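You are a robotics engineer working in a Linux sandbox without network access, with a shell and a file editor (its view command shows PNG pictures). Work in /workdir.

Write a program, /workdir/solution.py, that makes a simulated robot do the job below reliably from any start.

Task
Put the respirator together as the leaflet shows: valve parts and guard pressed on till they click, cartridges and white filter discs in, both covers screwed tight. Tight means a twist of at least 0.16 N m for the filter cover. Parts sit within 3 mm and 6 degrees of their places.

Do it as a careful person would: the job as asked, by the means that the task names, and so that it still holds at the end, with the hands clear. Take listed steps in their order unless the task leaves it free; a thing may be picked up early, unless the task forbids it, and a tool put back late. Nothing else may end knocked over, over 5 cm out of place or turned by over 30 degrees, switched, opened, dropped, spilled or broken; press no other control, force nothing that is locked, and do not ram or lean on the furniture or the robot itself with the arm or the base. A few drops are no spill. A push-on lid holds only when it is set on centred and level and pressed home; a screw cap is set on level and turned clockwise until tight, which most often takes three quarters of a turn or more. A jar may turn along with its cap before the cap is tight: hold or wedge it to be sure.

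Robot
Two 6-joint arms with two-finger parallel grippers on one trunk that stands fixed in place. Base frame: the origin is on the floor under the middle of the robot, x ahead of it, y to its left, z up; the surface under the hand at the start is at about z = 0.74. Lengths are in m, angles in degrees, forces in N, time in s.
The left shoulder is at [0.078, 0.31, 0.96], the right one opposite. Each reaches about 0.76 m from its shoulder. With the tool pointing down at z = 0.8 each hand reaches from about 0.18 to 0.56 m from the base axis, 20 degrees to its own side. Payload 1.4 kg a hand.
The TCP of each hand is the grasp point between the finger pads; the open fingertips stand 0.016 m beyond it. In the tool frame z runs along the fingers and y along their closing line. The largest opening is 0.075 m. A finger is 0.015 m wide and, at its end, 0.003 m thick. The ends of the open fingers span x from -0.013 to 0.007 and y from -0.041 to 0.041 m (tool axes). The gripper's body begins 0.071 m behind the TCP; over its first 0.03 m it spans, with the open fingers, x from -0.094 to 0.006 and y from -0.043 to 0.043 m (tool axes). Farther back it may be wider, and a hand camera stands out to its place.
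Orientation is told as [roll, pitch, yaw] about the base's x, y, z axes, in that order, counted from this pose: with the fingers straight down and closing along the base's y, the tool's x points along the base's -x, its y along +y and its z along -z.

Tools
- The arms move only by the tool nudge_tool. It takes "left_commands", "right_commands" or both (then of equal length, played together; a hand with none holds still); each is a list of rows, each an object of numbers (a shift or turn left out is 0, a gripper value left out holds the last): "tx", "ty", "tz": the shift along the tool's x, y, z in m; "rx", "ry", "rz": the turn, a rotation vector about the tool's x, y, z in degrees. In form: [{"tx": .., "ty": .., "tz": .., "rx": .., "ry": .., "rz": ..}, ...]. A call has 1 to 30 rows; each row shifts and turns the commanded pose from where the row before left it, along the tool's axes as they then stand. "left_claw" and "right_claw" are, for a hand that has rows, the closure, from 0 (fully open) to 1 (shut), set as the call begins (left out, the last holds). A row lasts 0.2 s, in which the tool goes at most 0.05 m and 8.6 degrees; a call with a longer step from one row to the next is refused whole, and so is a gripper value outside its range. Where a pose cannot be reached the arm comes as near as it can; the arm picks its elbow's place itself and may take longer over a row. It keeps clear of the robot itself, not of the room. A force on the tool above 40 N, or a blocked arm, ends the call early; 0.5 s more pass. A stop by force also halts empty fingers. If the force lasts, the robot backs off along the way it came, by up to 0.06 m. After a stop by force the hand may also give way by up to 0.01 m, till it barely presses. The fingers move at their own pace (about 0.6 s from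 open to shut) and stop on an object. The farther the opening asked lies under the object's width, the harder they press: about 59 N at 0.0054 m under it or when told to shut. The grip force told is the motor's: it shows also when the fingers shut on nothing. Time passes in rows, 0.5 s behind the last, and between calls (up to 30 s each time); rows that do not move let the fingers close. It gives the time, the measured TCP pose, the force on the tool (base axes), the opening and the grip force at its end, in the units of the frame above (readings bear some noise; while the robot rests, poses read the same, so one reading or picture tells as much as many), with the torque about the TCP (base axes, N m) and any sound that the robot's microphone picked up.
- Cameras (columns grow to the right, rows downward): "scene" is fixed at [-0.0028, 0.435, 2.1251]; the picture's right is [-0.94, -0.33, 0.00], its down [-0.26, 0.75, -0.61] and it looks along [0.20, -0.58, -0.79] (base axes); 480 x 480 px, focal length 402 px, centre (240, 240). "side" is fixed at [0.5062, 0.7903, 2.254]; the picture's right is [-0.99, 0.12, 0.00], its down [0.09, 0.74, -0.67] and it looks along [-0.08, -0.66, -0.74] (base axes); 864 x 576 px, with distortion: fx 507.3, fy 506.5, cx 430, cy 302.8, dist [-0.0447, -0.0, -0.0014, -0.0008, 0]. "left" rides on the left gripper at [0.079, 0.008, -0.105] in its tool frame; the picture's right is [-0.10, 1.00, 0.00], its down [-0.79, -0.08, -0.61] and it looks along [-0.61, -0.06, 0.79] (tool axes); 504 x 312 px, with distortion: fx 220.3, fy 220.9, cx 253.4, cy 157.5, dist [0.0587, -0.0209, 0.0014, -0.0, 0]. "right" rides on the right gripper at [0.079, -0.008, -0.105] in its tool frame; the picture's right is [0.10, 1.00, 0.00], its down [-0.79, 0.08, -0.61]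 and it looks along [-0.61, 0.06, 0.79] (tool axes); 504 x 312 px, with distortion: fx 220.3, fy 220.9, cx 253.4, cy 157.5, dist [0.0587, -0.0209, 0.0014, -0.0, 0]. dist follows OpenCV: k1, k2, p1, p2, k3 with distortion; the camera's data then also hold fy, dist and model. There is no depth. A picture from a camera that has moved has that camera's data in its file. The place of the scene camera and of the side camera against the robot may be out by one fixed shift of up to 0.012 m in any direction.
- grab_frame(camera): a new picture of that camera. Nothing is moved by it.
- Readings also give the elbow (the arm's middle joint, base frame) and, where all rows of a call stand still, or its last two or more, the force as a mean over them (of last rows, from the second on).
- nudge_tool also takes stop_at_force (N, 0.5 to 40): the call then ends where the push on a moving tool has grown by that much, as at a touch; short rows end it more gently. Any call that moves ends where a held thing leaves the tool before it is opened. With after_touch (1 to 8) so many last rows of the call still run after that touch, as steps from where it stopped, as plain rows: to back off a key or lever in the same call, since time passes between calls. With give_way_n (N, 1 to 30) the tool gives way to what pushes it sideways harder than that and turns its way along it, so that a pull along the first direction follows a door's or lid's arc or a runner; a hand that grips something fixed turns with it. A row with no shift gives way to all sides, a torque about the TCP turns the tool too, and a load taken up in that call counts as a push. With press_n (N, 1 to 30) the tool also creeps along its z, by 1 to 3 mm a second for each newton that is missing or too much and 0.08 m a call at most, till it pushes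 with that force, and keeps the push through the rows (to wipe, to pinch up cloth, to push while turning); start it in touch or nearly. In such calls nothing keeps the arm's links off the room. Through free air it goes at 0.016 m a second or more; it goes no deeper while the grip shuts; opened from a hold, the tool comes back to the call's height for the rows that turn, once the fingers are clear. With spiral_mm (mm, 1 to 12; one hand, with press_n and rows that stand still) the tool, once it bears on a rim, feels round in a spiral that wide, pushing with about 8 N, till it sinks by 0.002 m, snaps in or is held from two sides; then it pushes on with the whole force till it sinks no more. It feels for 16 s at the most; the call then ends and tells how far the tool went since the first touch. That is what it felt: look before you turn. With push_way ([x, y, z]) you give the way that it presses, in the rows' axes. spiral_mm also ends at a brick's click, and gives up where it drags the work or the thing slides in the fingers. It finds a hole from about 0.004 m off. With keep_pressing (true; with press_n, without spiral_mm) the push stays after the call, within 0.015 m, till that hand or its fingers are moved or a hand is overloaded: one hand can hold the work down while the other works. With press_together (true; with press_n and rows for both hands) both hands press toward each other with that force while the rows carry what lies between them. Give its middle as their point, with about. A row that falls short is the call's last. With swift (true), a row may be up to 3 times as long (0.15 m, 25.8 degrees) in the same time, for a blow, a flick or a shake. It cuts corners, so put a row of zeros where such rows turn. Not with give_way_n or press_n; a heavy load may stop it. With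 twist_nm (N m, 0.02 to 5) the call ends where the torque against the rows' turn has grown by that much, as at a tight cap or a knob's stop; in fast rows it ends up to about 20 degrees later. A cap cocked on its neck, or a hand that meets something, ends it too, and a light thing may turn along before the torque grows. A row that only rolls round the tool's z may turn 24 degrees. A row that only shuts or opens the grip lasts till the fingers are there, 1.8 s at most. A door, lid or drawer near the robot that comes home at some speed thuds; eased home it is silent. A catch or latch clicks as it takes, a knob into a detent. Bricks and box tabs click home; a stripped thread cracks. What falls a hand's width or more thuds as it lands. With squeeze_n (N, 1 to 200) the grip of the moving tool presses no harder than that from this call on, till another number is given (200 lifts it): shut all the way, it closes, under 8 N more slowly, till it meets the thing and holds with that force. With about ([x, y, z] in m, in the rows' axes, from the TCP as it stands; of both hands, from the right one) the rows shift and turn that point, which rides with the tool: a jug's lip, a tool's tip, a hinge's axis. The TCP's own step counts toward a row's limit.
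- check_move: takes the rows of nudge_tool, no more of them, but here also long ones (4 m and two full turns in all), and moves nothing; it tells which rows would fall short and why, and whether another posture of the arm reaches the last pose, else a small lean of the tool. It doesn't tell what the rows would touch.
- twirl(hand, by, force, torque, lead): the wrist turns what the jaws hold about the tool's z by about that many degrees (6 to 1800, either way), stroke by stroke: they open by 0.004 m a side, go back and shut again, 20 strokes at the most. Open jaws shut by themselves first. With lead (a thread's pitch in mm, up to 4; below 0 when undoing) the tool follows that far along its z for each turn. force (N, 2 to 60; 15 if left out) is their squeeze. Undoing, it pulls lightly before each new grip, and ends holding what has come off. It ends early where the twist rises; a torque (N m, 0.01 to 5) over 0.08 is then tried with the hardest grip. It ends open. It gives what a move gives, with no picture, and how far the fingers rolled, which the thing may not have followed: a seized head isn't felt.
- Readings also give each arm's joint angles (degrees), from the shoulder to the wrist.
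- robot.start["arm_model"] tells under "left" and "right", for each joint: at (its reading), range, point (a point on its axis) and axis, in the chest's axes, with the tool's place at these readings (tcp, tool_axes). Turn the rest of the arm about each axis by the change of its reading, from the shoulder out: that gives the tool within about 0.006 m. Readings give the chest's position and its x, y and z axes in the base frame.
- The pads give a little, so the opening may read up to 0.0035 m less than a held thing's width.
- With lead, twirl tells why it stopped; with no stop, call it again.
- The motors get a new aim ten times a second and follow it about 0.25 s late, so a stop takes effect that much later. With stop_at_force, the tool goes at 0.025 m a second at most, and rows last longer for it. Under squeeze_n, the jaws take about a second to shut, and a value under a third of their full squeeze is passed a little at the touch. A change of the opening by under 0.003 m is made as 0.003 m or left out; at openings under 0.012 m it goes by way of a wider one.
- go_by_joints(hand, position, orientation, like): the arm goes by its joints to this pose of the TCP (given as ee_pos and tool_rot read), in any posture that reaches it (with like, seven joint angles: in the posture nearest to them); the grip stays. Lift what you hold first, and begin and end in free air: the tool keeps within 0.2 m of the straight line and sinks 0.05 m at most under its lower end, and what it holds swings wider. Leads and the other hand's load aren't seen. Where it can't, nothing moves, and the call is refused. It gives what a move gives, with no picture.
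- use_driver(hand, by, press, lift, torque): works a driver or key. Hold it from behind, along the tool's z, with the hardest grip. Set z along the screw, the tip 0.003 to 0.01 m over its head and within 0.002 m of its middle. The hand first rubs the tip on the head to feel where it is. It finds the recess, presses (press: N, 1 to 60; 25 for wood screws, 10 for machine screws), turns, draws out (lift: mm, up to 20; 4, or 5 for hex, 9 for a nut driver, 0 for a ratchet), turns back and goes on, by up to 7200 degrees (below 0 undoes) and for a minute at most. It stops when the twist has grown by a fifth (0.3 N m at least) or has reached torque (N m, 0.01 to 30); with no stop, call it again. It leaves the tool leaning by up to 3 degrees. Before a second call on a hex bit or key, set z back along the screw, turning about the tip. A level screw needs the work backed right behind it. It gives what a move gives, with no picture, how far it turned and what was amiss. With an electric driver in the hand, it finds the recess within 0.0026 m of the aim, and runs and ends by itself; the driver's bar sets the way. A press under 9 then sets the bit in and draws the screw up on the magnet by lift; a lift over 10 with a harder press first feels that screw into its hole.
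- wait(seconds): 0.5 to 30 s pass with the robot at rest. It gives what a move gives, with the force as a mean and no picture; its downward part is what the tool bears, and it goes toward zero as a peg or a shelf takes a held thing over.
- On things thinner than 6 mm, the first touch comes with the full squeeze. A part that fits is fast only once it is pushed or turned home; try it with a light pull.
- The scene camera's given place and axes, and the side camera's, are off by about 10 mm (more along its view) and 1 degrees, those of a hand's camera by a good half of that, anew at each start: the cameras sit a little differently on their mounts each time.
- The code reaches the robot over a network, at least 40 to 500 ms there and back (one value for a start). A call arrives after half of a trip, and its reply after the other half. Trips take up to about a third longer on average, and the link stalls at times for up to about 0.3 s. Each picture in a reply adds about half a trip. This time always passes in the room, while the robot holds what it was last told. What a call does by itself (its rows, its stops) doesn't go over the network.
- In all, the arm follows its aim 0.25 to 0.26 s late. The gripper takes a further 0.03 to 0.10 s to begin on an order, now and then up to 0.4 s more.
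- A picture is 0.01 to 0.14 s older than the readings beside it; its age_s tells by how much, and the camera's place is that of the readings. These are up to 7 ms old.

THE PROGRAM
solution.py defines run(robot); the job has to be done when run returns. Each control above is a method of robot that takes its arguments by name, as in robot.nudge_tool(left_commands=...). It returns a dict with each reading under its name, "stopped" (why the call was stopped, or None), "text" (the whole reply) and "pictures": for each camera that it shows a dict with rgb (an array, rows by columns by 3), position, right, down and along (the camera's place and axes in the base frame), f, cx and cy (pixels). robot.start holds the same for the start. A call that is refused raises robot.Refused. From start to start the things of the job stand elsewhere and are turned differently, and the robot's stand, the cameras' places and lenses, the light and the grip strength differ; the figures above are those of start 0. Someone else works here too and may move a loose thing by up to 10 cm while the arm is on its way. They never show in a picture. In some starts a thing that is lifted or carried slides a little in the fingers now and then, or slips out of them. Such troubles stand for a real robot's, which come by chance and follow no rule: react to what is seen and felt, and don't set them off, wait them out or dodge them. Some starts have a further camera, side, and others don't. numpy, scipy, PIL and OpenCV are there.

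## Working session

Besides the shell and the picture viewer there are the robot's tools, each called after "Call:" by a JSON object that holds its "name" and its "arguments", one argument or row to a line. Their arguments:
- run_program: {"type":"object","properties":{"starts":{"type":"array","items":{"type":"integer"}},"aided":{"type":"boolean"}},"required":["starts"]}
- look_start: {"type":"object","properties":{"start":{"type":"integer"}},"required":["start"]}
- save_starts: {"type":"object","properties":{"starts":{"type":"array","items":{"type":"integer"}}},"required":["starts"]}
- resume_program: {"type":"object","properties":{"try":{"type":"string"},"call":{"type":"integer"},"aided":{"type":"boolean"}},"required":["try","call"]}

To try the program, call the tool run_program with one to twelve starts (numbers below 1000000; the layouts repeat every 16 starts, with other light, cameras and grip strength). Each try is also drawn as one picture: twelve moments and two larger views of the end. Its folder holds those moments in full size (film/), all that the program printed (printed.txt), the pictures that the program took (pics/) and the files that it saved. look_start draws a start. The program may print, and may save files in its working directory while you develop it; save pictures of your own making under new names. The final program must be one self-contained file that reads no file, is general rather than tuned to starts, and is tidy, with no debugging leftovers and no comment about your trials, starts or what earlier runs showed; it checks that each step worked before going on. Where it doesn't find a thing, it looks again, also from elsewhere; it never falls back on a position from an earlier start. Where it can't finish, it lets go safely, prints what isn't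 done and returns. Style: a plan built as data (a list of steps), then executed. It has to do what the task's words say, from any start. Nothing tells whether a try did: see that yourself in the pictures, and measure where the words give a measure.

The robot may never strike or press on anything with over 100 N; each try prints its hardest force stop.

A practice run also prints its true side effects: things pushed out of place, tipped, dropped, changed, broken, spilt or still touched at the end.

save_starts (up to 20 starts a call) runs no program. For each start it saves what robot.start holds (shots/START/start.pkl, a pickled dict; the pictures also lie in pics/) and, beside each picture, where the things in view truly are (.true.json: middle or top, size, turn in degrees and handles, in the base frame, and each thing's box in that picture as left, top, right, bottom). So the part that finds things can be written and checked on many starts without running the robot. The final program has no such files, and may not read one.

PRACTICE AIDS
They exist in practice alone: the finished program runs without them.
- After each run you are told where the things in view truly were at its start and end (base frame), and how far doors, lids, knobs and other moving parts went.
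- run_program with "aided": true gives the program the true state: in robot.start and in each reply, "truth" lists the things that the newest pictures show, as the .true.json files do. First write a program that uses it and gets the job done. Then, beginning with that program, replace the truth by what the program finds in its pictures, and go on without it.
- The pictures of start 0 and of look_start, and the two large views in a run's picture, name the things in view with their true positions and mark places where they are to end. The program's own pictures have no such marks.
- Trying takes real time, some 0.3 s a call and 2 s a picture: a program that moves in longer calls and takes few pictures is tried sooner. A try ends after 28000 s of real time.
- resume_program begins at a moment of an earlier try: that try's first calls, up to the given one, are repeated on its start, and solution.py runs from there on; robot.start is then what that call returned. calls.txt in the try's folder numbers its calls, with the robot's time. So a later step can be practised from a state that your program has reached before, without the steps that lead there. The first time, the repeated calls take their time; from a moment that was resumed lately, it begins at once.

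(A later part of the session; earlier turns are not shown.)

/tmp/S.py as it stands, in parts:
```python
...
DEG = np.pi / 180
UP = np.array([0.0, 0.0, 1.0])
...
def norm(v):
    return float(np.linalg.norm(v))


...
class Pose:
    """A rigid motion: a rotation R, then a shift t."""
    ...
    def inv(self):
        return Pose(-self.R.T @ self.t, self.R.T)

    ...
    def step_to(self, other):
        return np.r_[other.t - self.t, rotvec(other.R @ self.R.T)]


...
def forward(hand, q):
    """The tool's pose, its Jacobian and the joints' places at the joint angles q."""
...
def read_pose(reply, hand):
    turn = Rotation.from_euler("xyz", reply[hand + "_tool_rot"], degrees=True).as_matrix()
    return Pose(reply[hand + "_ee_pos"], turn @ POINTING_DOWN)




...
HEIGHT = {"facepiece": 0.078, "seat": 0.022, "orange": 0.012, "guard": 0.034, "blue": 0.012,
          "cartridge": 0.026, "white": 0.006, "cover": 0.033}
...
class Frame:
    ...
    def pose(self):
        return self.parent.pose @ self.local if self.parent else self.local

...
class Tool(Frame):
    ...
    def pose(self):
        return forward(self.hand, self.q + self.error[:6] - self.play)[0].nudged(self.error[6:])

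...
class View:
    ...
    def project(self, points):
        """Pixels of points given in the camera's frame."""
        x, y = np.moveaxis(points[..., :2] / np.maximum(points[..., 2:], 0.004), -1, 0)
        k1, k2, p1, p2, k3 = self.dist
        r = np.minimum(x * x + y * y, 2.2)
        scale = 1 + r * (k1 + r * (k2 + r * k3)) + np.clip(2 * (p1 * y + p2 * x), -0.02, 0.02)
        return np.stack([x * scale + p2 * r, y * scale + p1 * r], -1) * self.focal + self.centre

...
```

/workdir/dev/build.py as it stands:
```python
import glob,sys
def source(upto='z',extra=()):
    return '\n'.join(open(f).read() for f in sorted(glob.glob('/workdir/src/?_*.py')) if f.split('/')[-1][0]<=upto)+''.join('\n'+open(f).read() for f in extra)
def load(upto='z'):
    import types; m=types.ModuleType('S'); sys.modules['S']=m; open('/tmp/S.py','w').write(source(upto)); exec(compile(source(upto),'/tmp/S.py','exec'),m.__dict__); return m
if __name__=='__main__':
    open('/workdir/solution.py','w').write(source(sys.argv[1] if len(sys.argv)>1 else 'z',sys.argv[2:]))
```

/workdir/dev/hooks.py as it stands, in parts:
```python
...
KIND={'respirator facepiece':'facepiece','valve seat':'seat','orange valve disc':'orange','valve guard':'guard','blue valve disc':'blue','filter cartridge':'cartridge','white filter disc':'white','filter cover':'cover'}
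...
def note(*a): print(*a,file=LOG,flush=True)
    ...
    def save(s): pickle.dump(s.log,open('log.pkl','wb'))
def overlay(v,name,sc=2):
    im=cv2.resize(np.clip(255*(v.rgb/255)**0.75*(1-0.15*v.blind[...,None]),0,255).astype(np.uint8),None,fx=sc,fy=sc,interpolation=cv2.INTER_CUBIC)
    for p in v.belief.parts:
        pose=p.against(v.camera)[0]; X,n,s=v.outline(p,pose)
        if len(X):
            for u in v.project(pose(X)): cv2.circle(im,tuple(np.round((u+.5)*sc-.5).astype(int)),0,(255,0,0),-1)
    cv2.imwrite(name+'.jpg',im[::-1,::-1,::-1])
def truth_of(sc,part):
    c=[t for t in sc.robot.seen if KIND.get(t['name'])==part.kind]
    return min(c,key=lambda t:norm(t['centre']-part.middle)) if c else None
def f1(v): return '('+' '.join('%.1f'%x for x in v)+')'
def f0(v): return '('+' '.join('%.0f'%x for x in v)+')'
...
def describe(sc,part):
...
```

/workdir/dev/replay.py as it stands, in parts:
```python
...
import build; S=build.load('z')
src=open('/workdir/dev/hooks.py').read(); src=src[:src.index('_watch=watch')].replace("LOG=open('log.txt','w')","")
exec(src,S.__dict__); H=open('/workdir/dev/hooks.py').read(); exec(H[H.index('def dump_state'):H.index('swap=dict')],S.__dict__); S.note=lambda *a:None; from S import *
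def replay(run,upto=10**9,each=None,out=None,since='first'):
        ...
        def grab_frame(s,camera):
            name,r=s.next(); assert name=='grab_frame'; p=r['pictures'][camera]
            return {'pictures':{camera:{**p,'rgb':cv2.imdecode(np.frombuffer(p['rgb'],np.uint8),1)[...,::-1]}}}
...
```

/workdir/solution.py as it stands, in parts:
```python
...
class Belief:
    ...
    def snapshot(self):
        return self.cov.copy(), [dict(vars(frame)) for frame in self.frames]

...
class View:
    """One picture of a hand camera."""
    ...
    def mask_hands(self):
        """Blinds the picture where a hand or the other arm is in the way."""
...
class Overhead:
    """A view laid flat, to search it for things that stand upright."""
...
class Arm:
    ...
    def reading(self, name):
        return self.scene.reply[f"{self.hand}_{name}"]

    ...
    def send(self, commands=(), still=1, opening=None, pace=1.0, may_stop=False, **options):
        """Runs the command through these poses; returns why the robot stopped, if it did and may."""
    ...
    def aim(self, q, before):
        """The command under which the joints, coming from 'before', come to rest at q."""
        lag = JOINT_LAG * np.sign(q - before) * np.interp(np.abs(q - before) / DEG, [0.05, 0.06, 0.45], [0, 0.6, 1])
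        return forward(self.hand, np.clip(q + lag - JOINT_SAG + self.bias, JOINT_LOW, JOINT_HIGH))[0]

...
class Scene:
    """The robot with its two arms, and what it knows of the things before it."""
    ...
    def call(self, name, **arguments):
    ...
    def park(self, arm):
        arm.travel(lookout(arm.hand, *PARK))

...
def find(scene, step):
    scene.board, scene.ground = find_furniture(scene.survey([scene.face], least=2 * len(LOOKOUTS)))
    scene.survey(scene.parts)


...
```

```bash
cd /workdir/dev; cat > t42.py <<'E'
from replay import *
H=open('/workdir/dev/hooks.py').read(); exec(H[H.index('def overlay'):H.index('def truth_of')])
run=sys.argv[1]; since=int(sys.argv[2]); want=list(map(int,sys.argv[3:]))
def each(sc,who,arm,parts,bad):
    n=sc.robot.n
    if n in want:
        v=sc.view
        print(n,'q',f1(arm.tool.q/DEG))
        for t in sc.robot.seen:
            k=KIND.get(t['name'])
            if not k: continue
            c=[p for p in sc.belief.parts if p.kind==k]; p=min(c,key=lambda p:norm(p.middle-t['centre']))
            u=v.project(v.camera.pose.inv()(p.middle)); b=t.get('box')
            print('  ',k,f0(np.array(t['centre'])*1000),f0((p.middle-t['centre'])*1000),'pred',f0(u),'box',b)
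replay(run,max(want),each,None,since)
E
OMP_NUM_THREADS=1 python3 t42.py 039_start24 466 469; python3 - <<'E'
import pickle
L=pickle.load(open('/workdir/runs/039_start24/log.pkl','rb'))
L=[l for l in L if 'refused' not in l[2]]
print(L[469][2]['truth'][:3]); print(L[468][2]['text'][:1500]); print(L[468][1])
E
```

```text
469 q (21.8 56.7 35.2 61.1 85.2 9.7)
   facepiece (436 -3 787) (-18 -11 -0) pred (463 -160) box None
   cartridge (520 127 761) (-12 -12 -3) pred (444 31) box None
   white (370 165 758) (-12 -9 1) pred (724 -182) box None
   cartridge (277 -370 761) (-24 -11 -4) pred (-10125 -17440) box None
   white (370 -365 758) (-26 -10 5) pred (-11299 -14519) box None
   seat (486 10 811) (-17 -13 -2) pred (416 -27) box None
   orange (486 10 821) (-16 -13 -2) pred (423 -20) box None
   guard (486 10 815) (-17 -13 -2) pred (419 -24) box None
   blue (437 -52 808) (-18 -11 0) pred (413 -209) box None
   cover (534 250 762) (-9 -12 -3) pred (498 68) box None
   blue (577 -78 752) (-20 -14 -3) pred (246 21) box None
   cover (566 -422 762) (-27 -14 -2) pred (-449 -210) box None
[{'name': 'respirator facepiece', 'centre': [0.436, -0.003, 0.787], 'size': [0.16, 0.143, 0.078], 'yaw': 104.0, 'tilt': 0, 'foot_top_z': [0.748, 0.826]}, {'name': 'filter cartridge', 'centre': [0.52, 0.127, 0.761], 'size': [0.058, 0.058, 0.026], 'yaw': -48.0, 'tilt': 0, 'foot_top_z': [0.748, 0.774]}, {'name': 'white filter disc', 'centre': [0.37, 0.165, 0.758], 'size': [0.057, 0.057, 0.006], 'yaw': -90.0, 'tilt': 0, 'foot_top_z': [0.755, 0.761]}]
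time: 578.0
left_ee_pos: [0.2487, 0.4226, 0.9776]
left_tool_rot: [-1.3, -3.1, 2.0]
left_ft_force: [0.5, 0.6, -0.1]
left_torque: [-0.01, 0.01, 0.0]
left_gripper_width: 0.0
left_grip_force: 39.1
left_joint angles: [-29.7, -3.8, 0.0, 108.3, 73.3, 87.4, -27.7]
left_elbow: [0.062, 0.3009, 1.2232]
right_ee_pos: [0.5695, -0.0733, 0.9237]
right_tool_rot: [9.6, -25.7, 11.0]
right_ft_force: [-12.9, -4.3, -3.1]
right_torque: [-0.05, -0.08, 0.04]
right_gripper_width: 0.0275
right_grip_force: 0.1
right_joint angles: [21.8, 56.7, 0.0, 35.3, 61.0, 85.2, 9.7]
right_elbow: [0.2828, -0.211, 1.1051]
right joints allow a turn about the tool's z of: [110.0, -130.0]
chest position: [0.0001, 0.0, 0.96]
chest axes: [[1.0, 0.0, 0.0], [0.0, 1.0, 0.0], [0.0, 0.0, 1.0]]
{'right_commands': [{'tx': -0.012708686302563652, 'ty': -0.013506473212904293, 'tz': 0.012020855834522781, 'rx': -0.08395199743776445, 'ry': -0.18676187452222423, 'rz': 3.1096413112182546}, {'tx': -0.016856104668270495, 'ty': -0.012421838203117815, 'tz': 0.0035750472064922587, 'rx': -0.12064222744284156, 'ry': -1.4342088162511402, 'rz': 3.0755947084748856}, {'tx': -0.016127578876428073, 'ty': -0.012652008304012306, 'tz': 0.003907014913910533, 'rx': -0.11272351941345715, 'ry': -1.4530067143867316, 'rz': 3.04395689726972}, {'tx': -0.015373982170654239, 'ty': -0.01290187943629249, 'tz': 0.0041518265717421675, 'rx': -0.10610559661697261, 'ry': -1.4723419037096845, 'rz': 3.01106286114193}, {'tx': -0.01460137294769831, 'ty': -0.013169131084715686, 'tz': 0.004307556874348365, 'rx': -0.1008154808657557, 'ry': -1.4921157307351982, 'rz': 2.9769321125377677}, {'tx': -0.013815702020882828, 'ty': -0.013450876151104628, 'tz': 0.004372921197550261, 'rx': -0.0968740456472045, 'ry': -1.5122286508323366, 'rz': 2.941585599363372}, {'tx': -0.011157923434163493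, 'ty': -0.01567130114115398, 'tz': 0.007952860914467735, 'rx': -0.27470508950967865, 'ry': -0.9534442491355374, 'rz': 3.5316596991828457}, {}], 'right_claw': 0.64}
```

View /workdir/runs/039_start24/v0469.jpg

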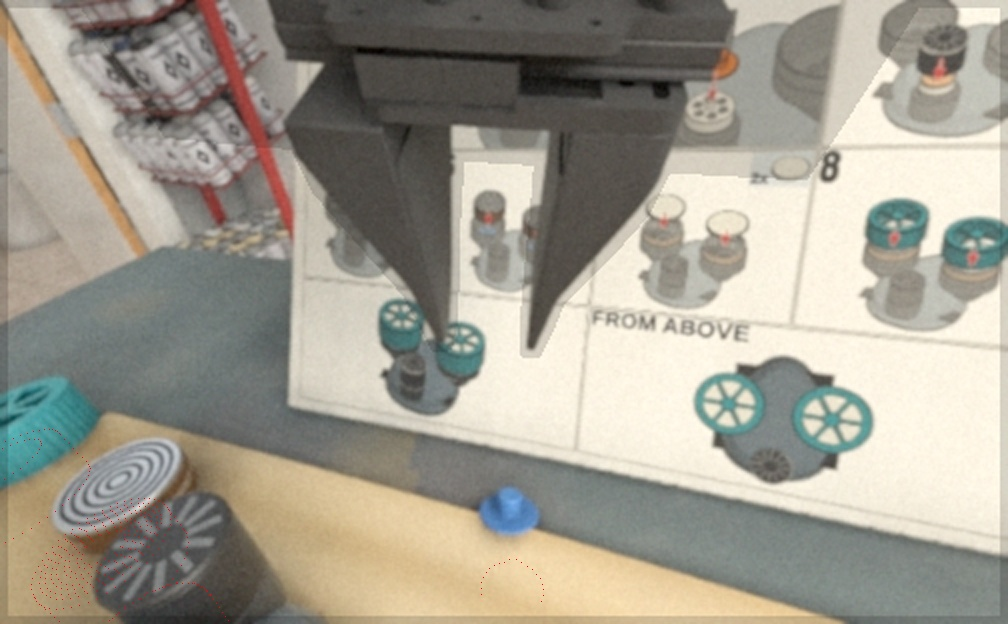

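```bash
cd /workdir; cat > /tmp/q1.py <<'E'
import sys,pickle,numpy as np; sys.path.insert(0,'/workdir/dev')
import build
exec(build.source('z',[]))
np.set_printoptions(precision=1,suppress=True,linewidth=200)
for run in sys.argv[1:]:
  L=pickle.load(open(f'/workdir/runs/{run}/log.pkl','rb'))
  L=[l for l in L if 'refused' not in l[2]]
  last=None; base={}; k=0
  for n,(name,kw,r) in enumerate(L):
    if 'right_ee_pos' in r: last=r
    if name=='grab_frame':
        if not k: print(list(r.keys())); k=1
        h=kw['camera']; p=r['pictures'][h]
        cam=Pose(p['position'],Rotation.from_matrix(np.array([p['right'],p['down'],p['along']]).T).as_matrix())
        m=read_pose(last,h).inv()@cam
        base.setdefault(h,m); d=base[h].step_to(m)
        if norm(d[:3])>0.0008 or norm(d[3:])>0.4*DEG: print(run,n,h,d[:3]*1000,d[3:]/DEG,p['age_s'])
E
OMP_NUM_THREADS=1 python3 /tmp/q1.py 039_start24 039_start25 039_start27 | head -40
```

```text
['stopped', 'text', 'taken', 'truth', 'pictures']
039_start24 11 left [0.1 0.5 1.5] [-0.1  0.2  0. ] 0.024
039_start24 51 right [-0.1  0.7  0.6] [-0.  -0.2  0. ] 0.03
039_start24 55 right [ 0.5  0.9 -0.1] [-0. -0.  0.] 0.043
039_start24 94 right [-0.2  1.6 -0. ] [ 0.  -0.1  0. ] 0.034
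039_start24 96 right [-0.   1.3 -0.2] [ 0.1 -0.  -0. ] 0.021
039_start24 98 right [-0.   1.1 -0.3] [ 0.  -0.1 -0.1] 0.048
039_start24 100 right [-0.1  1.4  0. ] [ 0.1 -0.1  0. ] 0.047
039_start24 102 right [-0.1  1.1  0.3] [ 0.1 -0.1 -0. ] 0.039
039_start24 108 right [ 0.3  1.2 -0.2] [ 0.1 -0.   0. ] 0.04
039_start24 110 right [-0.3  1.5 -0.1] [ 0.1 -0.   0. ] 0.023
039_start24 112 right [0.3 1.1 0.1] [ 0.1 -0.1 -0.1] 0.041
039_start24 155 right [ 0.4  0.9 -0.2] [-0. -0. -0.] 0.042
039_start24 197 right [-0.2  0.3 -1.1] [-0.  -0.1  0. ] 0.048
039_start24 210 right [-0.3  0.4 -0.6] [0. 0. 0.] 0.019
039_start24 214 right [0.2 0.9 0.2] [ 0.  0. -0.] 0.047
039_start24 243 right [ 1.  -0.4 -1.3] [-0.1  0.4  0.2] 0.04
039_start24 259 right [ 0.   0.9 -0.3] [0. 0. 0.] 0.039
039_start24 267 right [0.2 0.9 0.1] [-0.   0.  -0.1] 0.019
039_start24 327 right [0.5 0.8 0.1] [ 0.  -0.1 -0. ] 0.031
039_start24 354 right [ 0.4  0.8 -0.1] [ 0. -0.  0.] 0.024
039_start24 374 right [ 0.4  0.6 -0.3] [ 0.1 -0.1  0. ] 0.027
039_start24 400 right [-0.   0.8 -0.2] [-0.1 -0.  -0.1] 0.034
039_start24 404 right [-0.5 -0.6  0.6] [ 0.3 -0.4 -0. ] 0.047
039_start24 412 right [ 0.4  1.  -0.2] [ 0.  -0.1  0. ] 0.027
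039_start24 426 right [ 0.2  0.6 -0.5] [-0.1 -0.  -0.1] 0.022
039_start24 469 right [ 1.4 -0.2 -0.1] [0.1 0.5 0.1] 0.024
039_start24 476 right [ 5.1 -0.5  2.6] [-0.   1.4  0.3] 0.045
039_start24 483 right [ 5.3 -0.4  3.9] [0.  1.9 0.3] 0.046
039_start24 485 right [1.2 0.  1.9] [0.  0.2 0.1] 0.041
039_start24 490 right [ 0.7  0.7 -1.5] [0.  0.3 0.1] 0.034
039_start24 494 right [-0.9  1.3  1. ] [-0.  -0.1  0.3] 0.026
039_start24 497 right [ 2.2  0.5 -0.7] [0.1 0.8 0.2] 0.048
039_start24 504 right [ 0.3  0.7 -1.3] [0.  0.3 0.1] 0.032
039_start24 508 right [0.1 0.8 0.3] [ 0.2  0.2 -0.1] 0.029
039_start24 511 right [3.1 0.2 0.9] [0.  1.2 0.2] 0.044
['stopped', 'text', 'taken', 'truth', 'pictures']
039_start25 190 right [0.2 0.8 0.5] [ 0.1  0.1 -0. ] 0.03
039_start25 222 right [-0.2  0.8 -0.3] [ 0.1  0.1 -0. ] 0.045
039_start25 238 right [-0.6  0.9 -0.2] [ 0.1  0.1 -0. ] 0.046
```

```bash
cd /workdir/dev; cat > t42.py <<'E'
from replay import *
from scipy.optimize import least_squares
H=open('/workdir/dev/hooks.py').read(); exec(H[H.index('def overlay'):H.index('def truth_of')])
run='039_start24'; since=466; want=[469,476]
obs={469:{'blue':(510,492),'cartridge':(120,488),'guard':(160,548)},476:{'blue':(525,484),'cartridge':(181,437),'guard':(187,489),'cover':(104,368)}}
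def each(sc,who,arm,parts,bad):
    n=sc.robot.n
    if n in want:
        v=sc.view; P=[];U=[]
        for k,u in obs[n].items():
            u=np.array([1008-u[0],624-u[1]])/2-0.5
            c=[p for p in sc.belief.parts if p.kind==k]; top=lambda p:p.pose(UP*HEIGHT[k])
            p=min(c,key=lambda p:norm(v.project(v.camera.pose.inv()(top(p)))-u)); P.append(top(p)); U.append(u)
        P=np.array(P);U=np.array(U); t=arm.tool
        def res(d,js):
            q=t.q+t.error[:6]; q=q.copy(); q[js]+=d*DEG
            return (v.project((forward(t.hand,q)[0]@t.camera.local).inv()(P))-U).ravel()
        print(n,f1(res(np.zeros(1),[3])))
        for js in ([1],[2],[3],[1,3],[2,3],[3,4],[3,4,5]):
            r=least_squares(res,np.zeros(len(js)),args=(js,)); print('  ',js,f1(r.x),f1(r.fun))
replay(run,max(want),each,None,since)
E
OMP_NUM_THREADS=1 python3 t42.py
```

```text
469 (-1.6 -39.3 8.0 -30.5 9.3 -50.0)
   [1] (3.6) (1.5 -8.1 18.8 -0.5 26.3 -12.4)
   [2] (4.3) (1.6 -2.2 4.5 4.6 4.2 -1.2)
   [3] (4.8) (0.8 -6.0 -8.3 0.3 -14.1 -5.8)
   [1, 3] (1.7 3.4) (1.5 -1.9 1.0 4.7 -1.1 -2.2)
   [2, 3] (3.3 1.2) (1.4 -2.4 1.1 4.3 -0.9 -1.5)
   [3, 4] (5.2 1.3) (7.5 -4.0 0.4 3.5 -5.5 -2.6)
   [3, 4, 5] (5.4 1.4 0.4) (7.5 -3.1 0.9 2.9 -6.0 -2.8)
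476 (1.2 -38.1 7.6 -24.9 12.0 -43.9 7.7 -21.0)
   [1] (3.3) (2.8 -9.2 14.3 0.0 24.2 -11.1 15.8 1.7)
   [2] (4.1) (1.0 -2.1 2.5 4.3 3.8 -2.6 4.8 3.9)
   [3] (4.8) (-0.8 -5.8 -8.4 -0.4 -13.6 -8.8 -5.8 -1.3)
   [1, 3] (1.6 3.4) (0.5 -1.8 -0.8 4.0 -1.5 -4.1 2.0 3.6)
   [2, 3] (3.2 1.3) (0.5 -2.1 -0.6 3.9 -1.2 -3.2 1.9 3.3)
   [3, 4] (5.1 1.4) (5.8 -3.1 -1.2 3.2 -6.2 -5.0 2.3 3.0)
   [3, 4, 5] (5.1 1.4 0.0) (5.8 -3.0 -1.1 3.2 -6.2 -5.0 2.4 3.0)
```

```bash
cd /workdir; cat > /tmp/q2.py <<'E'
import sys,pickle,numpy as np,cv2
L=pickle.load(open(f'/workdir/runs/039_start24/log.pkl','rb'))
L=[l for l in L if 'refused' not in l[2]]
ims=[]
for n in (473,476,483,490,497,504):
    p=L[n][2]['pictures']['right']; im=cv2.imdecode(np.frombuffer(p['rgb'],np.uint8),1)[::-1,::-1].copy()
    r=L[n-1][2]; print(n,p['position'],p['along'],p['age_s'],r['right_joint angles'],r['right_ft_force'],r['time'])
    ims.append(im)
cv2.imwrite('/tmp/m.jpg',np.vstack([np.hstack(ims[:2]),np.hstack(ims[2:4]),np.hstack(ims[4:])]))
E
python3 /tmp/q2.py
```

```text
473 [ 0.3643 -0.1077  1.0126] [ 0.8541  0.2464 -0.4579] 0.033 [28.9, 32.0, 0.0, 71.0, 52.7, 95.8, 16.7] [-8.9, -5.9, -2.8] 587.0
476 [ 0.4644 -0.1395  0.9692] [ 0.7529  0.4843 -0.4457] 0.045 [21.1, 57.2, 0.0, 35.8, 60.8, 80.4, 0.9] [3.6, 3.2, 1.5] 591.1
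483 [ 0.4675 -0.1372  0.9796] [ 0.7642  0.4885 -0.4212] 0.046 [21.2, 56.9, 0.0, 33.3, 61.5, 80.5, 1.0] [-12.3, -4.1, -2.7] 604.1
490 [ 0.4668 -0.1386  0.9799] [ 0.7637  0.4923 -0.4176] 0.034 [21.1, 56.9, 0.0, 35.0, 61.2, 80.2, 0.8] [-13.2, -3.9, -3.4] 617.0
497 [ 0.4665 -0.1381  0.9782] [ 0.7605  0.4909 -0.4251] 0.048 [21.2, 57.4, 0.0, 34.2, 61.5, 80.4, 0.8] [-11.9, -3.8, -3.2] 629.8
504 [ 0.467  -0.1383  0.9798] [ 0.7654  0.4919 -0.415 ] 0.032 [21.1, 56.7, 0.0, 35.5, 60.9, 80.4, 0.8] [-13.7, -5.1, -3.6] 642.6
```

View /tmp/m.jpg

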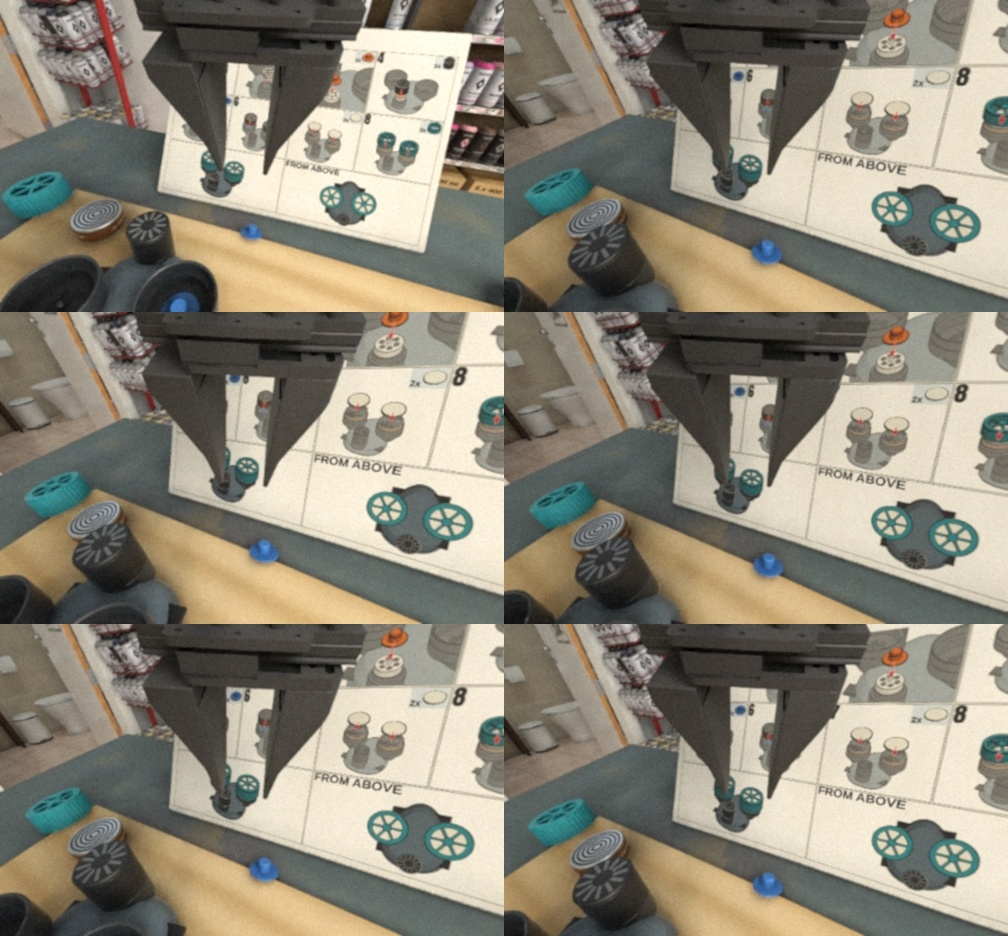

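```bash
cd /workdir; cat dev/build.py; cat > dev/x_far.py <<'E'
def xrun(robot):
    sc=Scene(robot); find(sc,None); arm=sc.arms['right']
    def probe(tag):
        for k in range(4):
            before=sc.belief.snapshot()
            picture=robot.grab_frame(camera='right')['pictures']['right']
            v=View(arm.tool,picture,[a.tool for a in sc.arms.values()]); v.mask_hands()
            ov=Overhead(v); out=[]
            sc.view=v
            for p in sc.parts:
                if p.kind=='blue':
                    u=v.project(v.camera.pose.inv()(p.middle))
                    im=v.rgb; m=(im[...,2]-im[...,0]>50)&(im[...,2]-im[...,1]>30); yy,xx=np.nonzero(m)
                    near=np.hypot(xx-u[0],yy-u[1])<60
                    if near.sum()>20: out.append(f0(u)+f1(np.array([xx[near].mean(),yy[near].mean()])-u))
            note(tag,k,'q',f1(arm.tool.q/DEG),'pic',picture['position'],'%.2f'%np.degrees(np.arcsin(picture['along'][2])),out,'F',arm.reading('ft_force'))
            if k==0: overlay(v,'far_'+tag,1)
            sc.call('wait',seconds=0.5+0.6*k)
    b=max((p for p in sc.parts if p.kind=='blue'),key=lambda p:p.pose.t[0]); note(describe(sc,b))
    sc.park(sc.arms['left'])
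    for i,q in enumerate(([26,40,60,56,85,9],[24,48,48,58,85,9],[22,53,41,60,85,9],[21.8,56.7,35.2,61.1,85.2,9.7],[22,53,41,60,85,9],[26,40,60,56,85,9])):
        q=np.array(q)*DEG; start=arm.tool.q; count=int(np.abs(q-start).max()/(6*DEG))+1
        arm.send([forward('right',start+(q-start)*j/count)[0] for j in range(1,count)]+[arm.aim(q,start)],opening=0.027)
        probe('p%d'%i)
_run=xrun
E
python3 dev/build.py z dev/hooks.py dev/x_far.py; tail -3 solution.py
```

```text
import glob,sys
def source(upto='z',extra=()):
    return '\n'.join(open(f).read() for f in sorted(glob.glob('/workdir/src/?_*.py')) if f.split('/')[-1][0]<=upto)+''.join('\n'+open(f).read() for f in extra)
def load(upto='z'):
    import types; m=types.ModuleType('S'); sys.modules['S']=m; open('/tmp/S.py','w').write(source(upto)); exec(compile(source(upto),'/tmp/S.py','exec'),m.__dict__); return m
if __name__=='__main__':
    open('/workdir/solution.py','w').write(source(sys.argv[1] if len(sys.argv)>1 else 'z',sys.argv[2:]))
        arm.send([forward('right',start+(q-start)*j/count)[0] for j in range(1,count)]+[arm.aim(q,start)],opening=0.027)
        probe('p%d'%i)
_run=xrun
```

Call:
{"name": "run_program", "arguments": {
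  "starts": [24],
  "aided": true
}}

```text
start 24: the program ran to its end; ended at 132 s after 83 calls; force stops 0; side effects: none; picture: runs/040_start24/film.png
truly, at the start (base frame, m): respirator facepiece middle [0.443, -0.118, 0.787], turned -178.0 degrees; filter cartridge middle [0.52, 0.127, 0.761], turned -48.0 degrees; white filter disc middle [0.37, 0.165, 0.758], turned -90.0 degrees; filter cartridge middle [0.277, -0.37, 0.761], turned 174.0 degrees; white filter disc middle [0.37, -0.365, 0.758], turned -90.0 degrees; valve seat middle [0.325, -0.025, 0.761], turned -90.0 degrees; orange valve disc middle [0.32, -0.1, 0.754], turned -90.0 degrees; valve guard middle [0.325, -0.175, 0.765], turned -90.0 degrees; blue valve disc middle [0.299, -0.243, 0.754], turned 105.0 degrees; filter cover middle [0.534, 0.25, 0.762], turned 47.0 degrees; blue valve disc middle [0.577, -0.078, 0.752], turned 105.0 degrees; filter cover middle [0.566, -0.422, 0.762], turned 96.0 degrees; respirator board middle [0.42, -0.1, 0.748], turned -90.0 degrees
truly, at the end (base frame, m): respirator facepiece middle [0.443, -0.118, 0.787], turned -178.0 degrees; filter cartridge middle [0.52, 0.127, 0.761], turned -48.0 degrees; white filter disc middle [0.37, 0.165, 0.758], turned -90.0 degrees; filter cartridge middle [0.277, -0.37, 0.761], turned 174.0 degrees; white filter disc middle [0.37, -0.365, 0.758], turned -90.0 degrees; valve seat middle [0.325, -0.025, 0.761], turned -90.0 degrees; orange valve disc middle [0.32, -0.1, 0.754], turned -90.0 degrees; valve guard middle [0.325, -0.175, 0.765], turned -90.0 degrees; blue valve disc middle [0.299, -0.243, 0.754], turned 105.0 degrees; filter cover middle [0.534, 0.25, 0.762], turned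 47.0 degrees; blue valve disc middle [0.577, -0.078, 0.752], turned 105.0 degrees; respirator board middle [0.42, -0.1, 0.748], turned -90.0 degrees; respirator leaflet middle [0.713, -0.103, 0.873], turned -88.0 degrees
```

```bash
cd /workdir; grep -E '^p[0-9]|^blue' runs/040_start24/log.txt | cut -c1-200
```

```text
blue(563 -90 750) t18 err(-14 -12 -2) t23
p0 0 q (26.1 39.2 61.8 54.4 85.0 9.0) pic [ 0.4 -0.1  1. ] -27.61 ['(217 72)(2.7 -3.3)'] F [-6.8, -4.1, -2.1]
p0 1 q (26.2 39.2 61.7 54.4 85.0 9.1) pic [ 0.4 -0.1  1. ] -27.59 ['(217 72)(2.8 -3.3)'] F [-5.9, -3.4, -1.4]
p0 2 q (26.2 39.3 61.6 54.5 85.0 9.0) pic [ 0.4 -0.1  1. ] -27.57 ['(217 72)(2.8 -3.4)'] F [-5.7, -3.1, -1.3]
p0 3 q (26.2 39.4 61.3 54.6 85.0 9.0) pic [ 0.4 -0.1  1. ] -27.55 ['(217 72)(2.6 -3.3)'] F [-5.1, -3.5, -2.3]
p1 0 q (24.0 47.2 49.5 56.9 85.1 8.9) pic [ 0.4 -0.1  1. ] -25.88 ['(226 46)(2.9 -2.8)'] F [-10.9, -4.7, -1.5]
p1 1 q (24.0 47.2 49.4 57.0 85.1 8.9) pic [ 0.4 -0.1  1. ] -25.87 ['(226 45)(2.9 -2.8)'] F [-6.9, -2.5, -1.7]
p1 2 q (24.0 47.2 49.4 57.0 85.1 9.0) pic [ 0.4 -0.1  1. ] -25.86 ['(226 45)(3.0 -2.8)'] F [-6.3, -2.4, -2.3]
p1 3 q (24.0 47.3 49.3 57.0 85.1 9.0) pic [ 0.4 -0.1  1. ] -25.86 ['(226 45)(3.0 -2.8)'] F [-6.9, -2.6, -1.8]
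p2 0 q (22.1 51.8 43.0 58.8 85.1 8.8) pic [ 0.4 -0.1  1. ] -25.77 ['(242 37)(2.9 -1.7)'] F [-9.3, -3.8, -2.2]
p2 1 q (22.1 51.8 42.9 58.8 85.1 8.9) pic [ 0.4 -0.1  1. ] -25.75 ['(242 37)(2.9 -1.7)'] F [-8.5, -3.6, -1.1]
p2 2 q (22.1 51.6 43.2 58.5 85.1 8.9) pic [ 0.4 -0.1  1. ] -25.74 ['(242 36)(3.0 -1.5)'] F [-8.8, -2.2, -2.1]
p2 3 q (22.0 51.7 43.1 58.6 85.1 8.9) pic [ 0.4 -0.1  1. ] -25.73 ['(242 36)(3.1 -1.4)'] F [-8.5, -3.2, -2.4]
p3 0 q (21.9 56.3 36.5 60.4 85.3 9.6) pic [ 0.5 -0.1  1. ] -25.45 ['(242 29)(3.3 1.3)'] F [-10.6, -4.5, -2.4]
p3 1 q (21.9 56.5 36.1 60.6 85.3 9.6) pic [ 0.5 -0.1  1. ] -25.42 ['(242 28)(3.2 2.3)'] F [-8.9, -3.1, -2.8]
p3 2 q (21.9 56.3 36.3 60.4 85.3 9.6) pic [ 0.5 -0.1  1. ] -25.39 ['(242 27)(3.2 2.4)'] F [-9.0, -3.2, -3.4]
p3 3 q (21.9 56.5 36.1 60.5 85.3 9.6) pic [ 0.5 -0.1  1. ] -25.35 ['(242 27)(3.2 2.4)'] F [-8.0, -3.1, -2.1]
p4 0 q (22.1 52.5 40.3 60.4 85.1 9.0) pic [ 0.4 -0.1  1. ] -26.02 ['(243 31)(2.3 4.6)'] F [7.1, 2.6, 2.7]
p4 1 q (22.2 52.7 40.5 60.6 85.0 9.1) pic [ 0.4 -0.1  1. ] -26.03 ['(243 35)(2.3 0.8)'] F [7.9, 2.7, 2.2]
p4 2 q (22.2 52.6 40.6 60.5 85.0 9.1) pic [ 0.4 -0.1  1. ] -26.05 ['(243 35)(2.4 0.9)'] F [7.5, 2.2, 2.3]
p4 3 q (22.1 52.7 40.8 60.5 85.0 9.0) pic [ 0.4 -0.1  1. ] -26.23 ['(243 37)(2.5 0.8)'] F [6.4, 3.1, 1.9]
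p5 0 q (25.9 39.7 59.6 55.9 84.9 9.2) pic [ 0.4 -0.1  1. ] -27.83 ['(218 68)(2.4 0.7)'] F [7.0, 3.4, 2.6]
p5 1 q (25.9 39.7 59.8 56.1 84.9 9.2) pic [ 0.4 -0.1  1. ] -27.85 ['(218 71)(2.3 -2.1)'] F [6.1, 2.9, 2.7]
p5 2 q (26.0 39.7 59.9 56.0 84.9 9.2) pic [ 0.4 -0.1  1. ] -27.87 ['(218 71)(2.5 -1.9)'] F [6.7, 3.1, 2.8]
p5 3 q (26.0 39.6 60.0 56.0 84.9 9.2) pic [ 0.4 -0.1  1. ] -27.89 ['(218 71)(2.4 -2.0)'] F [6.5, 2.6, 2.6]
```

```bash
cd /workdir; python3 - <<'E'
s=open('dev/x_far.py').read()
s=s.replace("([26,40,60,56,85,9],[24,48,48,58,85,9],[22,53,41,60,85,9],[21.8,56.7,35.2,61.1,85.2,9.7],[22,53,41,60,85,9],[26,40,60,56,85,9])","([35,36,70.8,56.6,89.8,.5],[21.8,56.7,35.2,61.1,85.2,9.7],[28.9,32,71,52.7,95.8,16.7],[21.1,57.2,35.8,60.8,80.4,.9],[28.9,32,71,52.7,95.8,16.7],[22,53,43,59,80.4,.9])")
open('dev/x_far.py','w').write(s)
E
python3 dev/build.py z dev/hooks.py dev/x_far.py
```

```text
(no output)
```

Call:
{"name": "run_program", "arguments": {
  "starts": [24],
  "aided": true
}}

```text
start 24: the program ran to its end; ended at 131 s after 82 calls; force stops 0; side effects: none; picture: runs/041_start24/film.png
truly, at the start (base frame, m): respirator facepiece middle [0.443, -0.118, 0.787], turned -178.0 degrees; filter cartridge middle [0.52, 0.127, 0.761], turned -48.0 degrees; white filter disc middle [0.37, 0.165, 0.758], turned -90.0 degrees; filter cartridge middle [0.277, -0.37, 0.761], turned 174.0 degrees; white filter disc middle [0.37, -0.365, 0.758], turned -90.0 degrees; valve seat middle [0.325, -0.025, 0.761], turned -90.0 degrees; orange valve disc middle [0.32, -0.1, 0.754], turned -90.0 degrees; valve guard middle [0.325, -0.175, 0.765], turned -90.0 degrees; blue valve disc middle [0.299, -0.243, 0.754], turned 105.0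 degrees; filter cover middle [0.534, 0.25, 0.762], turned 47.0 degrees; blue valve disc middle [0.577, -0.078, 0.752], turned 105.0 degrees; filter cover middle [0.566, -0.422, 0.762], turned 96.0 degrees; respirator board middle [0.42, -0.1, 0.748], turned -90.0 degrees
truly, at the end (base frame, m): respirator facepiece middle [0.443, -0.118, 0.787], turned -178.0 degrees; filter cartridge middle [0.52, 0.127, 0.761], turned -48.0 degrees; white filter disc middle [0.37, 0.165, 0.758], turned -90.0 degrees; filter cartridge middle [0.277, -0.37, 0.761], turned 174.0 degrees; white filter disc middle [0.37, -0.365, 0.758], turned -90.0 degrees; valve seat middle [0.325, -0.025, 0.761], turned -90.0 degrees; orange valve disc middle [0.32, -0.1, 0.754], turned -90.0 degrees; valve guard middle [0.325, -0.175, 0.765], turned -90.0 degrees; blue valve disc middle [0.299, -0.243, 0.754], turned 105.0 degrees; filter cover middle [0.534, 0.25, 0.762], turned 47.0 degrees; blue valve disc middle [0.577, -0.078, 0.752], turned 105.0 degrees; respirator leaflet middle [0.713, -0.103, 0.873], turned -88.0 degrees; respirator board middle [0.42, -0.1, 0.748], turned -90.0 degrees
```

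```bash
cd /workdir; grep -E '^p[0-9]|^blue' runs/041_start24/log.txt | cut -c1-200
```

```text
blue(560 -88 750) t19 err(-17 -10 -2) t23
p0 0 q (35.2 35.8 70.9 56.8 89.7 0.7) pic [ 0.3 -0.1  1. ] -35.73 ['(183 115)(3.7 -2.2)'] F [-5.1, -3.4, -1.2]
p0 1 q (35.2 35.9 70.8 56.9 89.7 0.7) pic [ 0.3 -0.1  1. ] -35.72 ['(183 115)(3.8 -2.3)'] F [-4.6, -3.9, -1.7]
p0 2 q (35.2 35.9 70.7 56.9 89.7 0.8) pic [ 0.3 -0.1  1. ] -35.70 ['(182 115)(3.8 -2.4)'] F [-4.2, -4.0, -1.9]
p0 3 q (35.2 35.8 70.8 56.8 89.7 0.8) pic [ 0.3 -0.1  1. ] -35.68 ['(182 114)(3.7 -2.3)'] F [-4.6, -3.9, -1.4]
p1 0 q (21.7 56.0 36.5 60.3 85.3 9.7) pic [ 0.5 -0.1  1. ] -25.28 ['(245 25)(3.3 18.0)'] F [-14.0, -4.9, -4.0]
p1 1 q (21.7 56.0 36.0 60.5 85.3 9.6) pic [ 0.5 -0.1  1. ] -24.85 ['(245 22)(2.2 2.5)'] F [-12.2, -4.4, -2.7]
p1 2 q (21.7 56.1 35.9 60.5 85.2 9.6) pic [ 0.5 -0.1  1. ] -24.83 ['(245 22)(2.2 2.3)'] F [-12.2, -4.0, -2.9]
p1 3 q (21.7 56.1 35.7 60.6 85.3 9.7) pic [ 0.5 -0.1  1. ] -24.81 ['(245 21)(2.2 2.3)'] F [-10.9, -3.8, -2.9]
p2 0 q (29.0 31.6 71.1 52.5 95.9 16.8) pic [ 0.4 -0.1  1. ] -26.42 ['(250 80)(-0.7 -22.1)'] F [6.6, 3.6, 2.1]
p2 1 q (29.0 31.6 71.2 52.5 96.0 16.8) pic [ 0.4 -0.1  1. ] -26.87 ['(250 80)(1.2 -2.4)'] F [6.6, 1.1, 2.5]
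p2 2 q (29.0 31.6 71.2 52.5 96.0 16.8) pic [ 0.4 -0.1  1. ] -26.89 ['(250 80)(1.4 -2.2)'] F [6.7, 3.2, 2.7]
p2 3 q (29.1 31.6 71.3 52.5 96.0 16.8) pic [ 0.4 -0.1  1. ] -26.90 ['(250 81)(1.5 -2.1)'] F [5.6, 2.1, 2.0]
p3 0 q (21.1 56.1 38.0 59.6 80.4 0.9) pic [ 0.5 -0.1  1. ] -24.90 ['(240 32)(1.2 20.4)'] F [-13.7, -3.9, -3.4]
p3 1 q (21.0 56.2 37.3 59.9 80.4 0.8) pic [ 0.5 -0.1  1. ] -24.60 ['(240 28)(1.1 2.0)'] F [-10.1, -3.5, -2.8]
p3 2 q (21.0 56.3 37.1 60.0 80.4 0.8) pic [ 0.5 -0.1  1. ] -24.58 ['(240 28)(1.1 2.0)'] F [-10.2, -3.2, -2.2]
p3 3 q (21.0 56.3 37.0 60.0 80.4 0.8) pic [ 0.5 -0.1  1. ] -24.56 ['(240 28)(1.2 1.9)'] F [-9.9, -3.6, -2.1]
p4 0 q (28.9 31.7 69.7 52.4 95.9 16.7) pic [ 0.4 -0.1  1. ] -25.90 ['(249 70)(0.5 -10.5)'] F [5.3, 3.1, 2.4]
p4 1 q (28.9 31.8 70.4 52.6 95.8 16.7) pic [ 0.4 -0.1  1. ] -26.36 ['(249 76)(1.2 -2.5)'] F [5.3, 2.1, 3.1]
p4 2 q (28.9 31.7 70.5 52.5 95.8 16.7) pic [ 0.4 -0.1  1. ] -26.38 ['(249 76)(1.1 -2.5)'] F [5.9, 3.4, 1.9]
p4 3 q (28.9 31.7 70.6 52.4 95.8 16.7) pic [ 0.4 -0.1  1. ] -26.42 ['(249 76)(1.1 -2.4)'] F [5.7, 2.7, 2.4]
p5 0 q (22.0 52.4 45.3 57.8 80.5 1.0) pic [ 0.5 -0.1  1. ] -26.15 ['(231 52)(1.3 -5.9)'] F [-11.3, -4.4, -2.5]
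p5 1 q (22.0 52.4 44.7 57.8 80.5 1.0) pic [ 0.5 -0.1  1. ] -26.12 ['(231 48)(1.3 -1.7)'] F [-9.0, -3.8, -3.1]
p5 2 q (22.0 52.5 44.5 57.9 80.5 1.0) pic [ 0.5 -0.1  1. ] -26.09 ['(231 48)(1.4 -1.7)'] F [-9.1, -2.3, -3.1]
p5 3 q (21.9 52.4 44.7 57.8 80.4 0.9) pic [ 0.5 -0.1  1. ] -26.05 ['(231 47)(1.6 -1.6)'] F [-8.9, -3.2, -2.7]
```

```bash
cd /workdir; cat > dev/x_far.py <<'E'
def xrun(robot):
    sc=Scene(robot); find(sc,None); arm=sc.arms['right']
    b=min((p for p in sc.parts if p.kind=='blue'),key=lambda p:norm(p.pose.t[:2]-[0.6,-0.08])); note(describe(sc,b))
    def probe(tag):
        out=[]
        for k in range(3):
            r=robot.grab_frame(camera='right'); picture=r['pictures']['right']
            v=View(arm.tool,picture,[a.tool for a in sc.arms.values()])
            u=v.project(v.camera.pose.inv()(b.middle))
            im=v.rgb; m=(im[...,2]-im[...,0]>50)&(im[...,2]-im[...,1]>30); yy,xx=np.nonzero(m)
            near=np.hypot(xx-u[0],yy-u[1])<60
            out.append('age %.3f pitch %.2f z %.1f px %s'%(picture['age_s'],np.degrees(np.arcsin(picture['along'][2])),1000*picture['position'][2],f1([xx[near].mean(),yy[near].mean()]) if near.sum()>10 else '-'))
        note(tag,'t',sc.reply['time'],' | '.join(out))
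    sc.park(sc.arms['left'])
    for still in (1,1,2,3,5):
      for i,q in enumerate(([28.9,32,71,52.7,95.8,16.7],[21.1,57.2,35.8,60.8,80.4,.9])):
        q=np.array(q)*DEG; start=arm.tool.q; count=int(np.abs(q-start).max()/(6*DEG))+1
        arm.send([forward('right',start+(q-start)*j/count)[0] for j in range(1,count)]+[arm.aim(q,start)],opening=0.027,still=still)
        probe('p%d still %d'%(i,still))
_run=xrun
E
python3 dev/build.py z dev/hooks.py dev/x_far.py
```

```text
(no output)
```

Call:
{"name": "run_program", "arguments": {
  "starts": [24],
  "aided": true
}}

```text
start 24: the program ran to its end; ended at 93 s after 69 calls; force stops 0; side effects: none; picture: runs/042_start24/film.png
truly, at the start (base frame, m): respirator facepiece middle [0.443, -0.118, 0.787], turned -178.0 degrees; filter cartridge middle [0.52, 0.127, 0.761], turned -48.0 degrees; white filter disc middle [0.37, 0.165, 0.758], turned -90.0 degrees; filter cartridge middle [0.277, -0.37, 0.761], turned 174.0 degrees; white filter disc middle [0.37, -0.365, 0.758], turned -90.0 degrees; valve seat middle [0.325, -0.025, 0.761], turned -90.0 degrees; orange valve disc middle [0.32, -0.1, 0.754], turned -90.0 degrees; valve guard middle [0.325, -0.175, 0.765], turned -90.0 degrees; blue valve disc middle [0.299, -0.243, 0.754], turned 105.0 degrees; filter cover middle [0.534, 0.25, 0.762], turned 47.0 degrees; blue valve disc middle [0.577, -0.078, 0.752], turned 105.0 degrees; filter cover middle [0.566, -0.422, 0.762], turned 96.0 degrees; respirator board middle [0.42, -0.1, 0.748], turned -90.0 degrees
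truly, at the end (base frame, m): respirator facepiece middle [0.443, -0.118, 0.787], turned -178.0 degrees; filter cartridge middle [0.52, 0.127, 0.761], turned -48.0 degrees; white filter disc middle [0.37, 0.165, 0.758], turned -90.0 degrees; filter cartridge middle [0.277, -0.37, 0.761], turned 174.0 degrees; white filter disc middle [0.37, -0.365, 0.758], turned -90.0 degrees; valve seat middle [0.325, -0.025, 0.761], turned -90.0 degrees; orange valve disc middle [0.32, -0.1, 0.754], turned -90.0 degrees; valve guard middle [0.325, -0.175, 0.765], turned -90.0 degrees; blue valve disc middle [0.299, -0.243, 0.754], turned 105.0 degrees; filter cover middle [0.534, 0.25, 0.762], turned 47.0 degrees; blue valve disc middle [0.577, -0.078, 0.752], turned 105.0 degrees; respirator leaflet middle [0.713, -0.103, 0.873], turned -88.0 degrees; respirator board middle [0.42, -0.1, 0.748], turned -90.0 degrees
```

```bash
cd /workdir; grep -E '^p[0-9]|^blue' runs/042_start24/log.txt | cut -c1-220; tail -22 runs/042_start24/calls.txt | tr '\n' ';'
```

```text
blue(560 -88 750) t19 err(-17 -10 -2) t23
p0 still 1 t 52.1 age 0.028 pitch -26.83 z 1011.1 px (250.3 77.3) | age 0.019 pitch -26.83 z 1011.1 px (250.3 77.4) | age 0.038 pitch -26.82 z 1011.1 px (250.4 77.3)
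p1 still 1 t 56.1 age 0.026 pitch -26.42 z 969.3 px (240.4 63.0) | age 0.021 pitch -25.47 z 972.5 px (240.7 37.6) | age 0.023 pitch -25.46 z 972.5 px (240.7 37.6)
p0 still 1 t 60.2 age 0.048 pitch -26.47 z 1016.1 px (249.5 65.4) | age 0.020 pitch -26.88 z 1014.7 px (250.8 77.1) | age 0.048 pitch -26.88 z 1014.7 px (250.7 77.2)
p1 still 1 t 64.2 age 0.040 pitch -24.95 z 972.3 px (241.6 52.7) | age 0.038 pitch -24.90 z 972.5 px (241.7 33.5) | age 0.023 pitch -24.89 z 972.6 px (241.8 33.1)
p0 still 2 t 68.3 age 0.038 pitch -26.70 z 1014.9 px (250.4 71.4) | age 0.020 pitch -27.11 z 1013.7 px (251.3 78.4) | age 0.018 pitch -27.10 z 1013.7 px (251.2 78.5)
p1 still 2 t 72.5 age 0.041 pitch -25.42 z 970.3 px (241.1 40.7) | age 0.049 pitch -24.92 z 972.0 px (241.3 33.9) | age 0.024 pitch -24.91 z 972.0 px (241.4 33.8)
p0 still 3 t 76.9 age 0.033 pitch -27.12 z 1013.8 px (250.3 78.2) | age 0.035 pitch -27.13 z 1013.8 px (250.4 78.2) | age 0.027 pitch -27.13 z 1013.8 px (250.4 78.4)
p1 still 3 t 81.3 age 0.030 pitch -24.44 z 974.1 px (241.1 29.8) | age 0.038 pitch -24.41 z 974.1 px (241.2 29.2) | age 0.033 pitch -24.41 z 974.1 px (241.3 29.1)
p0 still 5 t 86.0 age 0.023 pitch -27.12 z 1015.5 px (250.2 78.0) | age 0.035 pitch -27.13 z 1015.5 px (250.1 78.0) | age 0.043 pitch -27.14 z 1015.5 px (250.2 78.1)
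p1 still 5 t 90.8 age 0.020 pitch -24.66 z 975.7 px (241.3 30.5) | age 0.025 pitch -24.65 z 975.7 px (241.2 30.4) | age 0.024 pitch -24.65 z 975.7 px (241.3 30.4)
48 69.2 s grab_frame;49 69.8 s grab_frame;50 72.5 s nudge_tool;51 72.8 s grab_frame;52 73.4 s grab_frame;53 74.0 s grab_frame;54 76.9 s nudge_tool;55 77.2 s grab_frame;56 77.8 s grab_frame;57 78.4 s grab_frame;58 81.3 s nudge_tool;59 81.7 s grab_frame;60 82.2 s grab_frame;61 82.8 s grab_frame;62 86.0 s nudge_tool;63 86.4 s grab_frame;64 87.0 s grab_frame;65 87.5 s grab_frame;66 90.8 s nudge_tool;67 91.1 s grab_frame;68 91.7 s grab_frame;69 92.2 s grab_frame;
```

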